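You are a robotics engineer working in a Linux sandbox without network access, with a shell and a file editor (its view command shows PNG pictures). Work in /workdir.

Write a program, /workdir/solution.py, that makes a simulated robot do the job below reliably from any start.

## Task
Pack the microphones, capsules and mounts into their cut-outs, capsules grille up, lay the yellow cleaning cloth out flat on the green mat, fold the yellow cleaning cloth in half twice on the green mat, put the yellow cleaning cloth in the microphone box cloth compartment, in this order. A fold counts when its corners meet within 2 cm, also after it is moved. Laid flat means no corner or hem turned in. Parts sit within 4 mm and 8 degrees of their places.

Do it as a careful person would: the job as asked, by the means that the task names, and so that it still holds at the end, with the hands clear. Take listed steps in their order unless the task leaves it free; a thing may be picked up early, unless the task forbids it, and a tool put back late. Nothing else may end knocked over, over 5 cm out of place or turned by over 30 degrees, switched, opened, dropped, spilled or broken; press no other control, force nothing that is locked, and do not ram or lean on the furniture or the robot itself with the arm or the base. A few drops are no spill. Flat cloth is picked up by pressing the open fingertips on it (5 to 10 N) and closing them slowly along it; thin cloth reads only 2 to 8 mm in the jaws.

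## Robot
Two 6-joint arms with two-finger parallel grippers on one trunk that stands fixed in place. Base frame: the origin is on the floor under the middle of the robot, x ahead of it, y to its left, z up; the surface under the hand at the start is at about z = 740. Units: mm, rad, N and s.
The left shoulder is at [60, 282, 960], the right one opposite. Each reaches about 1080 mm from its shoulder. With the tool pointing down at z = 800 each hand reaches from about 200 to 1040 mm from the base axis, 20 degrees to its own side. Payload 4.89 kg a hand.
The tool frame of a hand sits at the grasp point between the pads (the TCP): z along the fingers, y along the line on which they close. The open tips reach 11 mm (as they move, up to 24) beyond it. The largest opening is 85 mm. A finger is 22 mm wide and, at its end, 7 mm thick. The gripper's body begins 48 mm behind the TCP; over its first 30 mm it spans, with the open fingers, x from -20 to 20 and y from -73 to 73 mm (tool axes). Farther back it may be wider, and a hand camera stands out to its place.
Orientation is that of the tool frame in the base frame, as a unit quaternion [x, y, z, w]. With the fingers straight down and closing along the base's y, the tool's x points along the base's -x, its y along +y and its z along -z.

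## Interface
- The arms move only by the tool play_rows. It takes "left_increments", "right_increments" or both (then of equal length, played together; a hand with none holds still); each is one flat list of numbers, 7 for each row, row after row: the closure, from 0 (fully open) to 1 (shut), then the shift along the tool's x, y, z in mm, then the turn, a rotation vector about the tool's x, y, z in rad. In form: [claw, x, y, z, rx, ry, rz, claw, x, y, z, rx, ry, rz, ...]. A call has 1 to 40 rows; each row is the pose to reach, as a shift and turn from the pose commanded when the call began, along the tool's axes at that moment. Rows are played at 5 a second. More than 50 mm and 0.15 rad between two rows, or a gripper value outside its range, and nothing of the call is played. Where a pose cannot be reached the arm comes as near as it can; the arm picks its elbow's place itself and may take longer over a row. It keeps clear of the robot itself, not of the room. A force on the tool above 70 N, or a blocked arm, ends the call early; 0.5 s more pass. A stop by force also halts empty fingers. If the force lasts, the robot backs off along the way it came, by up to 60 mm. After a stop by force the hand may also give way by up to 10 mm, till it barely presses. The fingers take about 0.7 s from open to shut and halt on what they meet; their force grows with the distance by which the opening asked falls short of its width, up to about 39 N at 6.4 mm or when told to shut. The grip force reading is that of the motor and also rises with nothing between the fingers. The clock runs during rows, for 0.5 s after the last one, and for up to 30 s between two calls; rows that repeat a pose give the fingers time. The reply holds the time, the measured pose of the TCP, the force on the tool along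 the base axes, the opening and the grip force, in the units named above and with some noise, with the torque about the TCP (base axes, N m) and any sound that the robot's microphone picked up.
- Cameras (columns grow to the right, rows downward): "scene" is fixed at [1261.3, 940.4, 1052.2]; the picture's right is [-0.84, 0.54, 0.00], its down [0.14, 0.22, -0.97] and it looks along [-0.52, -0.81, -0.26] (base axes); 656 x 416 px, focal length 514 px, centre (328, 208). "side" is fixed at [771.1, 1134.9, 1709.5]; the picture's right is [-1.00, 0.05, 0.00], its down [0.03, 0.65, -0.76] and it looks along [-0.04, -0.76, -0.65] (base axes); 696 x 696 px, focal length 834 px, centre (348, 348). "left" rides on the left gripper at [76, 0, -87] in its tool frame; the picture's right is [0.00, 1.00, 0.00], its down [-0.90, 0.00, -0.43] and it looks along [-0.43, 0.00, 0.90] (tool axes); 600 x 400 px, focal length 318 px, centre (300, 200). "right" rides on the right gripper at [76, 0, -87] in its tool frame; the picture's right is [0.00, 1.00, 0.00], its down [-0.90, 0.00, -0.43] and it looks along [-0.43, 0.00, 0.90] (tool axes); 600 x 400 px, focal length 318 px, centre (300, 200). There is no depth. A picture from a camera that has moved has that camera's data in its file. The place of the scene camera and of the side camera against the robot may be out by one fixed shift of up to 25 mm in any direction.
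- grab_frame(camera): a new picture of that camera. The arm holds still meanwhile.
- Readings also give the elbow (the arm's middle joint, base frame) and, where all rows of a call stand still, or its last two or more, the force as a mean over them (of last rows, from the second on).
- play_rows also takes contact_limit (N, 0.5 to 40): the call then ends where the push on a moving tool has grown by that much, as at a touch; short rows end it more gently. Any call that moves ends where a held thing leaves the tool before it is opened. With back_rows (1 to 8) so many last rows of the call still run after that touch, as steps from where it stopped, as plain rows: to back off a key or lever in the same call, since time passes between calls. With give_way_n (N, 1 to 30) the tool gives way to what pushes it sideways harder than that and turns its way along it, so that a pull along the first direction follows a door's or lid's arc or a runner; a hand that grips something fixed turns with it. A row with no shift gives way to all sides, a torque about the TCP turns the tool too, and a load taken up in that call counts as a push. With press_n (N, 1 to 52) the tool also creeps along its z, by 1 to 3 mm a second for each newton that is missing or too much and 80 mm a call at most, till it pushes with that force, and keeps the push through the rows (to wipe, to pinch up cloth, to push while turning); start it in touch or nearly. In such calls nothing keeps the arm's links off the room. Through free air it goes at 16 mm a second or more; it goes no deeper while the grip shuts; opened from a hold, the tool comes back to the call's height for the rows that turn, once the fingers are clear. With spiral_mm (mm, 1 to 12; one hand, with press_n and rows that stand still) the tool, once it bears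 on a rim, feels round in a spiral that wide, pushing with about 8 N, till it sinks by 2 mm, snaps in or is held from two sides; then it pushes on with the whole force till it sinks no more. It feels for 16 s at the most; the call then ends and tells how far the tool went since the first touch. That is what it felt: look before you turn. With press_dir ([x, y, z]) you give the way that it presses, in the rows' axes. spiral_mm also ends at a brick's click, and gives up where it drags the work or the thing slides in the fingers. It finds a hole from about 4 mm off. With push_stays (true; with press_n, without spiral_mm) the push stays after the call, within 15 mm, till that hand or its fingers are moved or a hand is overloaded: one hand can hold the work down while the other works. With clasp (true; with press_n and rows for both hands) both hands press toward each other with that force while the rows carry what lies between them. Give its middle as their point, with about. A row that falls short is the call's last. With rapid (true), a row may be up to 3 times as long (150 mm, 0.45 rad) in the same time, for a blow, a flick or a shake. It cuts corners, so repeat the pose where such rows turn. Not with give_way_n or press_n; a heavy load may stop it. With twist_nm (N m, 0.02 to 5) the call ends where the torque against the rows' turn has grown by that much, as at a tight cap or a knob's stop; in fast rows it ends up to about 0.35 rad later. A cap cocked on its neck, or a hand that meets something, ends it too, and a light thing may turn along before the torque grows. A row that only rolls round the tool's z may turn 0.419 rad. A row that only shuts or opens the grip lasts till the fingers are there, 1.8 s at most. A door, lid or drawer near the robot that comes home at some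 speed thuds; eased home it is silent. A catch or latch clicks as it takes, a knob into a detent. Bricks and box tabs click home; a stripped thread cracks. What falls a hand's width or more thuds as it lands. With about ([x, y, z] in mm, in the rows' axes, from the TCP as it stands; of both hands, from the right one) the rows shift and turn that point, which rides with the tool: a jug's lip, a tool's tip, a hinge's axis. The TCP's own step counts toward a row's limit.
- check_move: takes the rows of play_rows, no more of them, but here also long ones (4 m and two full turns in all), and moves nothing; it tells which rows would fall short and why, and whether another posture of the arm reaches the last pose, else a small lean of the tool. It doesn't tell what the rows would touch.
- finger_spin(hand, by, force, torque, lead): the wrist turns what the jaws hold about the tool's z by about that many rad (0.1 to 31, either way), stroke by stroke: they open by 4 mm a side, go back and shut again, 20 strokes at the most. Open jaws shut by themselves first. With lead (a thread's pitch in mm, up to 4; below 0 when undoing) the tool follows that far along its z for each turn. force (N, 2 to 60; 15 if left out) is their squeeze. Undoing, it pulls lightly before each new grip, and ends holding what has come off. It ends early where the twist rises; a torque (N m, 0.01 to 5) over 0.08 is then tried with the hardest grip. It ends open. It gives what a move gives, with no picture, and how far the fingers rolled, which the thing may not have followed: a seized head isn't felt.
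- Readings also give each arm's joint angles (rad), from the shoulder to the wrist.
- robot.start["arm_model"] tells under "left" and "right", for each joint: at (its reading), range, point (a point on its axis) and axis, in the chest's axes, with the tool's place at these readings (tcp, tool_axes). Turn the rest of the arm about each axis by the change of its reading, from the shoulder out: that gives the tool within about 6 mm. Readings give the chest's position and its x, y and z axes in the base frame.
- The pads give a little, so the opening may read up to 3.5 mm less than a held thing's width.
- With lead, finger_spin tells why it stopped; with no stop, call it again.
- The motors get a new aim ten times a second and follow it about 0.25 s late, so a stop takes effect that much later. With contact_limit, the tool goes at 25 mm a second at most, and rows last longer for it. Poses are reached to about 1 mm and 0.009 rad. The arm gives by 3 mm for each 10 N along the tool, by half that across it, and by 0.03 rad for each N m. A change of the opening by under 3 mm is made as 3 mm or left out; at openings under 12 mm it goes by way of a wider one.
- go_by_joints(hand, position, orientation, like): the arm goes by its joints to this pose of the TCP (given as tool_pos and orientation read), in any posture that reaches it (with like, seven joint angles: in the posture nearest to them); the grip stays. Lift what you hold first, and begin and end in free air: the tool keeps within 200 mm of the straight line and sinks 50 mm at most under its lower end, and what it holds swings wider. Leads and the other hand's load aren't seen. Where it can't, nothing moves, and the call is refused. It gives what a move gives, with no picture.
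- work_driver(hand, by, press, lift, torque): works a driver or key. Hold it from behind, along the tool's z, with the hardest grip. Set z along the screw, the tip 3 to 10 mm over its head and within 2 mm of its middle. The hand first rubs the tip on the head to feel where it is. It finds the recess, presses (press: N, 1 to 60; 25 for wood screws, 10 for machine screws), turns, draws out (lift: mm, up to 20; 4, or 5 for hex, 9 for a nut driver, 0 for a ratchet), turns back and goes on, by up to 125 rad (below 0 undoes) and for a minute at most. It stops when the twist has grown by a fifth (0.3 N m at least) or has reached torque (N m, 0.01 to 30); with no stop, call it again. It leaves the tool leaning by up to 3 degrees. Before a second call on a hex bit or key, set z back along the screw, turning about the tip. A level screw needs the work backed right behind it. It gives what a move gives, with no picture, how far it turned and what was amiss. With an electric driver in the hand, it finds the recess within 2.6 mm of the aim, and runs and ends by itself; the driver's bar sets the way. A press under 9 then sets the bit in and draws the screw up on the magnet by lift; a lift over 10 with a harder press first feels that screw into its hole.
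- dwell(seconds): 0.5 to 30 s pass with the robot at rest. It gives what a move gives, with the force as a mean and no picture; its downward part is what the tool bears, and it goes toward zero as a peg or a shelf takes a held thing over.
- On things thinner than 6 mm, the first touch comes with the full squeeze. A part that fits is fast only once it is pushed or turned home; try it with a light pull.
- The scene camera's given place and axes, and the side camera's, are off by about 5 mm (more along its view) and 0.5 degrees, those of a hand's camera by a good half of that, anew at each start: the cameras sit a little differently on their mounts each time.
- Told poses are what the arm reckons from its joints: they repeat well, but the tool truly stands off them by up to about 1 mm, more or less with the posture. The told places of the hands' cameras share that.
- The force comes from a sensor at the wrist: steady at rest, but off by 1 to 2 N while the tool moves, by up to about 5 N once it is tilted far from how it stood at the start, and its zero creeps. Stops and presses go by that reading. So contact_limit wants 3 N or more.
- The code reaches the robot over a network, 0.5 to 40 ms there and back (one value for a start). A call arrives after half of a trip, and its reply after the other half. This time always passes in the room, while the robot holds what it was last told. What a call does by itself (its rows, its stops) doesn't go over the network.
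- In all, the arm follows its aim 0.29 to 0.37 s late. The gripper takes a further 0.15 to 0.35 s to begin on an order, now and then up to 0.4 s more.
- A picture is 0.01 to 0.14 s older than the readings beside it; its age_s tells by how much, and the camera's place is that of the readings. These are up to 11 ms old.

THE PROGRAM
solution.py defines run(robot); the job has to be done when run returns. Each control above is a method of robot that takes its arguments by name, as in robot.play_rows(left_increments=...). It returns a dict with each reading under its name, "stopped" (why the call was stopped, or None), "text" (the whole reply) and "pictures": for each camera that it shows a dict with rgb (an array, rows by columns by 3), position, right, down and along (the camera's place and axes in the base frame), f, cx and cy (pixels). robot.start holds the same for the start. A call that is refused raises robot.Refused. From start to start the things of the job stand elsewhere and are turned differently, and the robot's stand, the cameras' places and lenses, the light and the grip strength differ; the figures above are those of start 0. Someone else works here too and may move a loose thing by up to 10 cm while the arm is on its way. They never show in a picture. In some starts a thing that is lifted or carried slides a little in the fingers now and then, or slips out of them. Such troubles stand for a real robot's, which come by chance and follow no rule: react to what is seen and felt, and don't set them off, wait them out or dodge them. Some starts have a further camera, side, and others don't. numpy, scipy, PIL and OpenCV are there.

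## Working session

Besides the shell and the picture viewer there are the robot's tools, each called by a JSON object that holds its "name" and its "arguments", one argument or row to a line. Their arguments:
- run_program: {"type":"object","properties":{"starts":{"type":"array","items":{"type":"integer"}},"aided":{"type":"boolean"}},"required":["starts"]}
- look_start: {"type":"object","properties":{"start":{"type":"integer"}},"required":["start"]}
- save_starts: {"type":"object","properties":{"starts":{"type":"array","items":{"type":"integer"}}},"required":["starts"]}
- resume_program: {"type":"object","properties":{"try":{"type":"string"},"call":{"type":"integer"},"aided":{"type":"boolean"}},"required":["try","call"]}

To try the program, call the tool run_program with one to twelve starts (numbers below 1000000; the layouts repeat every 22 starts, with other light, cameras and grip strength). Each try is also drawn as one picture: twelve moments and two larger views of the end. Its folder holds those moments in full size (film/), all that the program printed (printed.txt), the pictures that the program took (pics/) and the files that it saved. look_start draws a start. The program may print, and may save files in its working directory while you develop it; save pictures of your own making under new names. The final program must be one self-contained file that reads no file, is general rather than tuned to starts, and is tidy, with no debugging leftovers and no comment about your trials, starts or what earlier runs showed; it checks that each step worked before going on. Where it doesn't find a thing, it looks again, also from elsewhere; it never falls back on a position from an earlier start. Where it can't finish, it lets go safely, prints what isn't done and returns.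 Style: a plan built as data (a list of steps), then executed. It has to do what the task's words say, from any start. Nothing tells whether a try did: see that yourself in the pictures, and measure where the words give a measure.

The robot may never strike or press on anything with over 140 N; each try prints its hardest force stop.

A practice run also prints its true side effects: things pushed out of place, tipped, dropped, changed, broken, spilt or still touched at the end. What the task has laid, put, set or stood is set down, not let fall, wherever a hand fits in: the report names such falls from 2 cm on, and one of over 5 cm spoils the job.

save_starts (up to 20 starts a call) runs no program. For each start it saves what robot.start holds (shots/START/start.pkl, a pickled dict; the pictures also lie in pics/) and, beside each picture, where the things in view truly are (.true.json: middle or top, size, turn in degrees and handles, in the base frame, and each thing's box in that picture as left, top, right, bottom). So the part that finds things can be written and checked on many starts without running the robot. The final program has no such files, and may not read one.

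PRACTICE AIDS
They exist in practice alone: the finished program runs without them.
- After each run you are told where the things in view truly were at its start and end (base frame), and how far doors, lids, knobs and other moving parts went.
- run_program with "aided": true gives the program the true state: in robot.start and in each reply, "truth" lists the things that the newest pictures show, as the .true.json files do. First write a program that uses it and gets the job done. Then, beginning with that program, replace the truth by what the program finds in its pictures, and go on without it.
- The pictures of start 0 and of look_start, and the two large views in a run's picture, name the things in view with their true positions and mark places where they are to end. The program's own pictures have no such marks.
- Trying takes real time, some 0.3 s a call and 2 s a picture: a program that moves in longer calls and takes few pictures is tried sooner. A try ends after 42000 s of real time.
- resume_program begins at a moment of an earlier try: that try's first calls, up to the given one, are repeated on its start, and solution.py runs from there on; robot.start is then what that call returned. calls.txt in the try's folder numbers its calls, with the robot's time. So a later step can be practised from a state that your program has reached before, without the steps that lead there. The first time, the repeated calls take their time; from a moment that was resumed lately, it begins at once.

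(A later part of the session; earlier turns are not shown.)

View /tmp/ends.png

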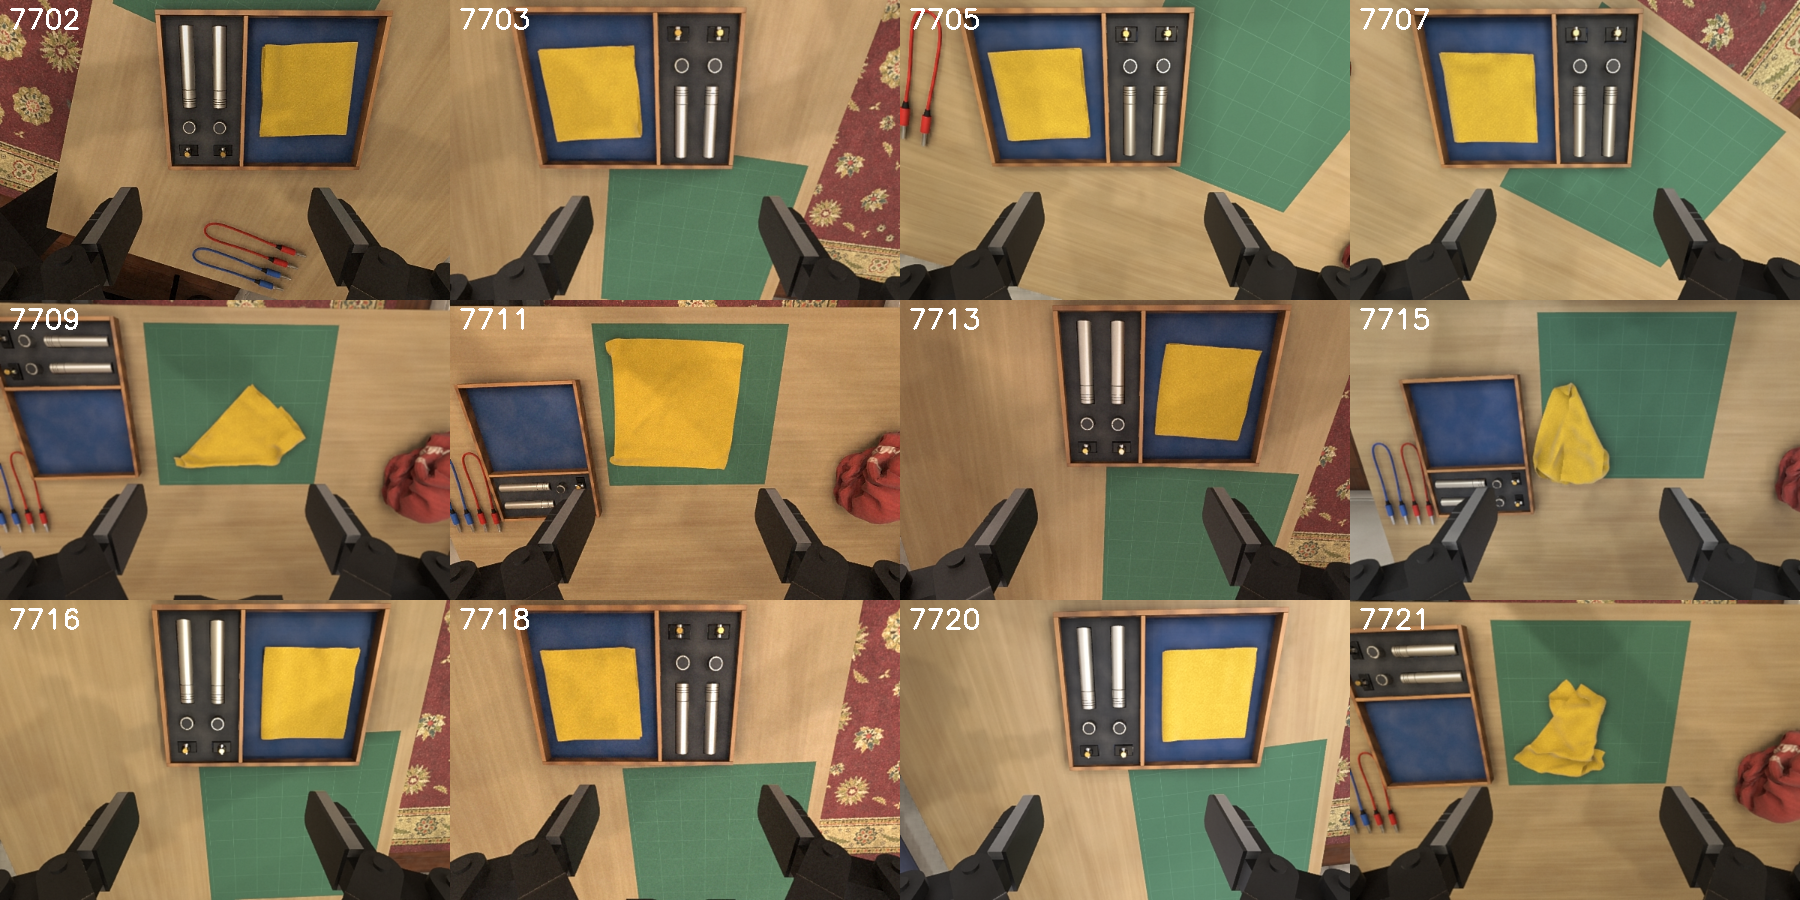

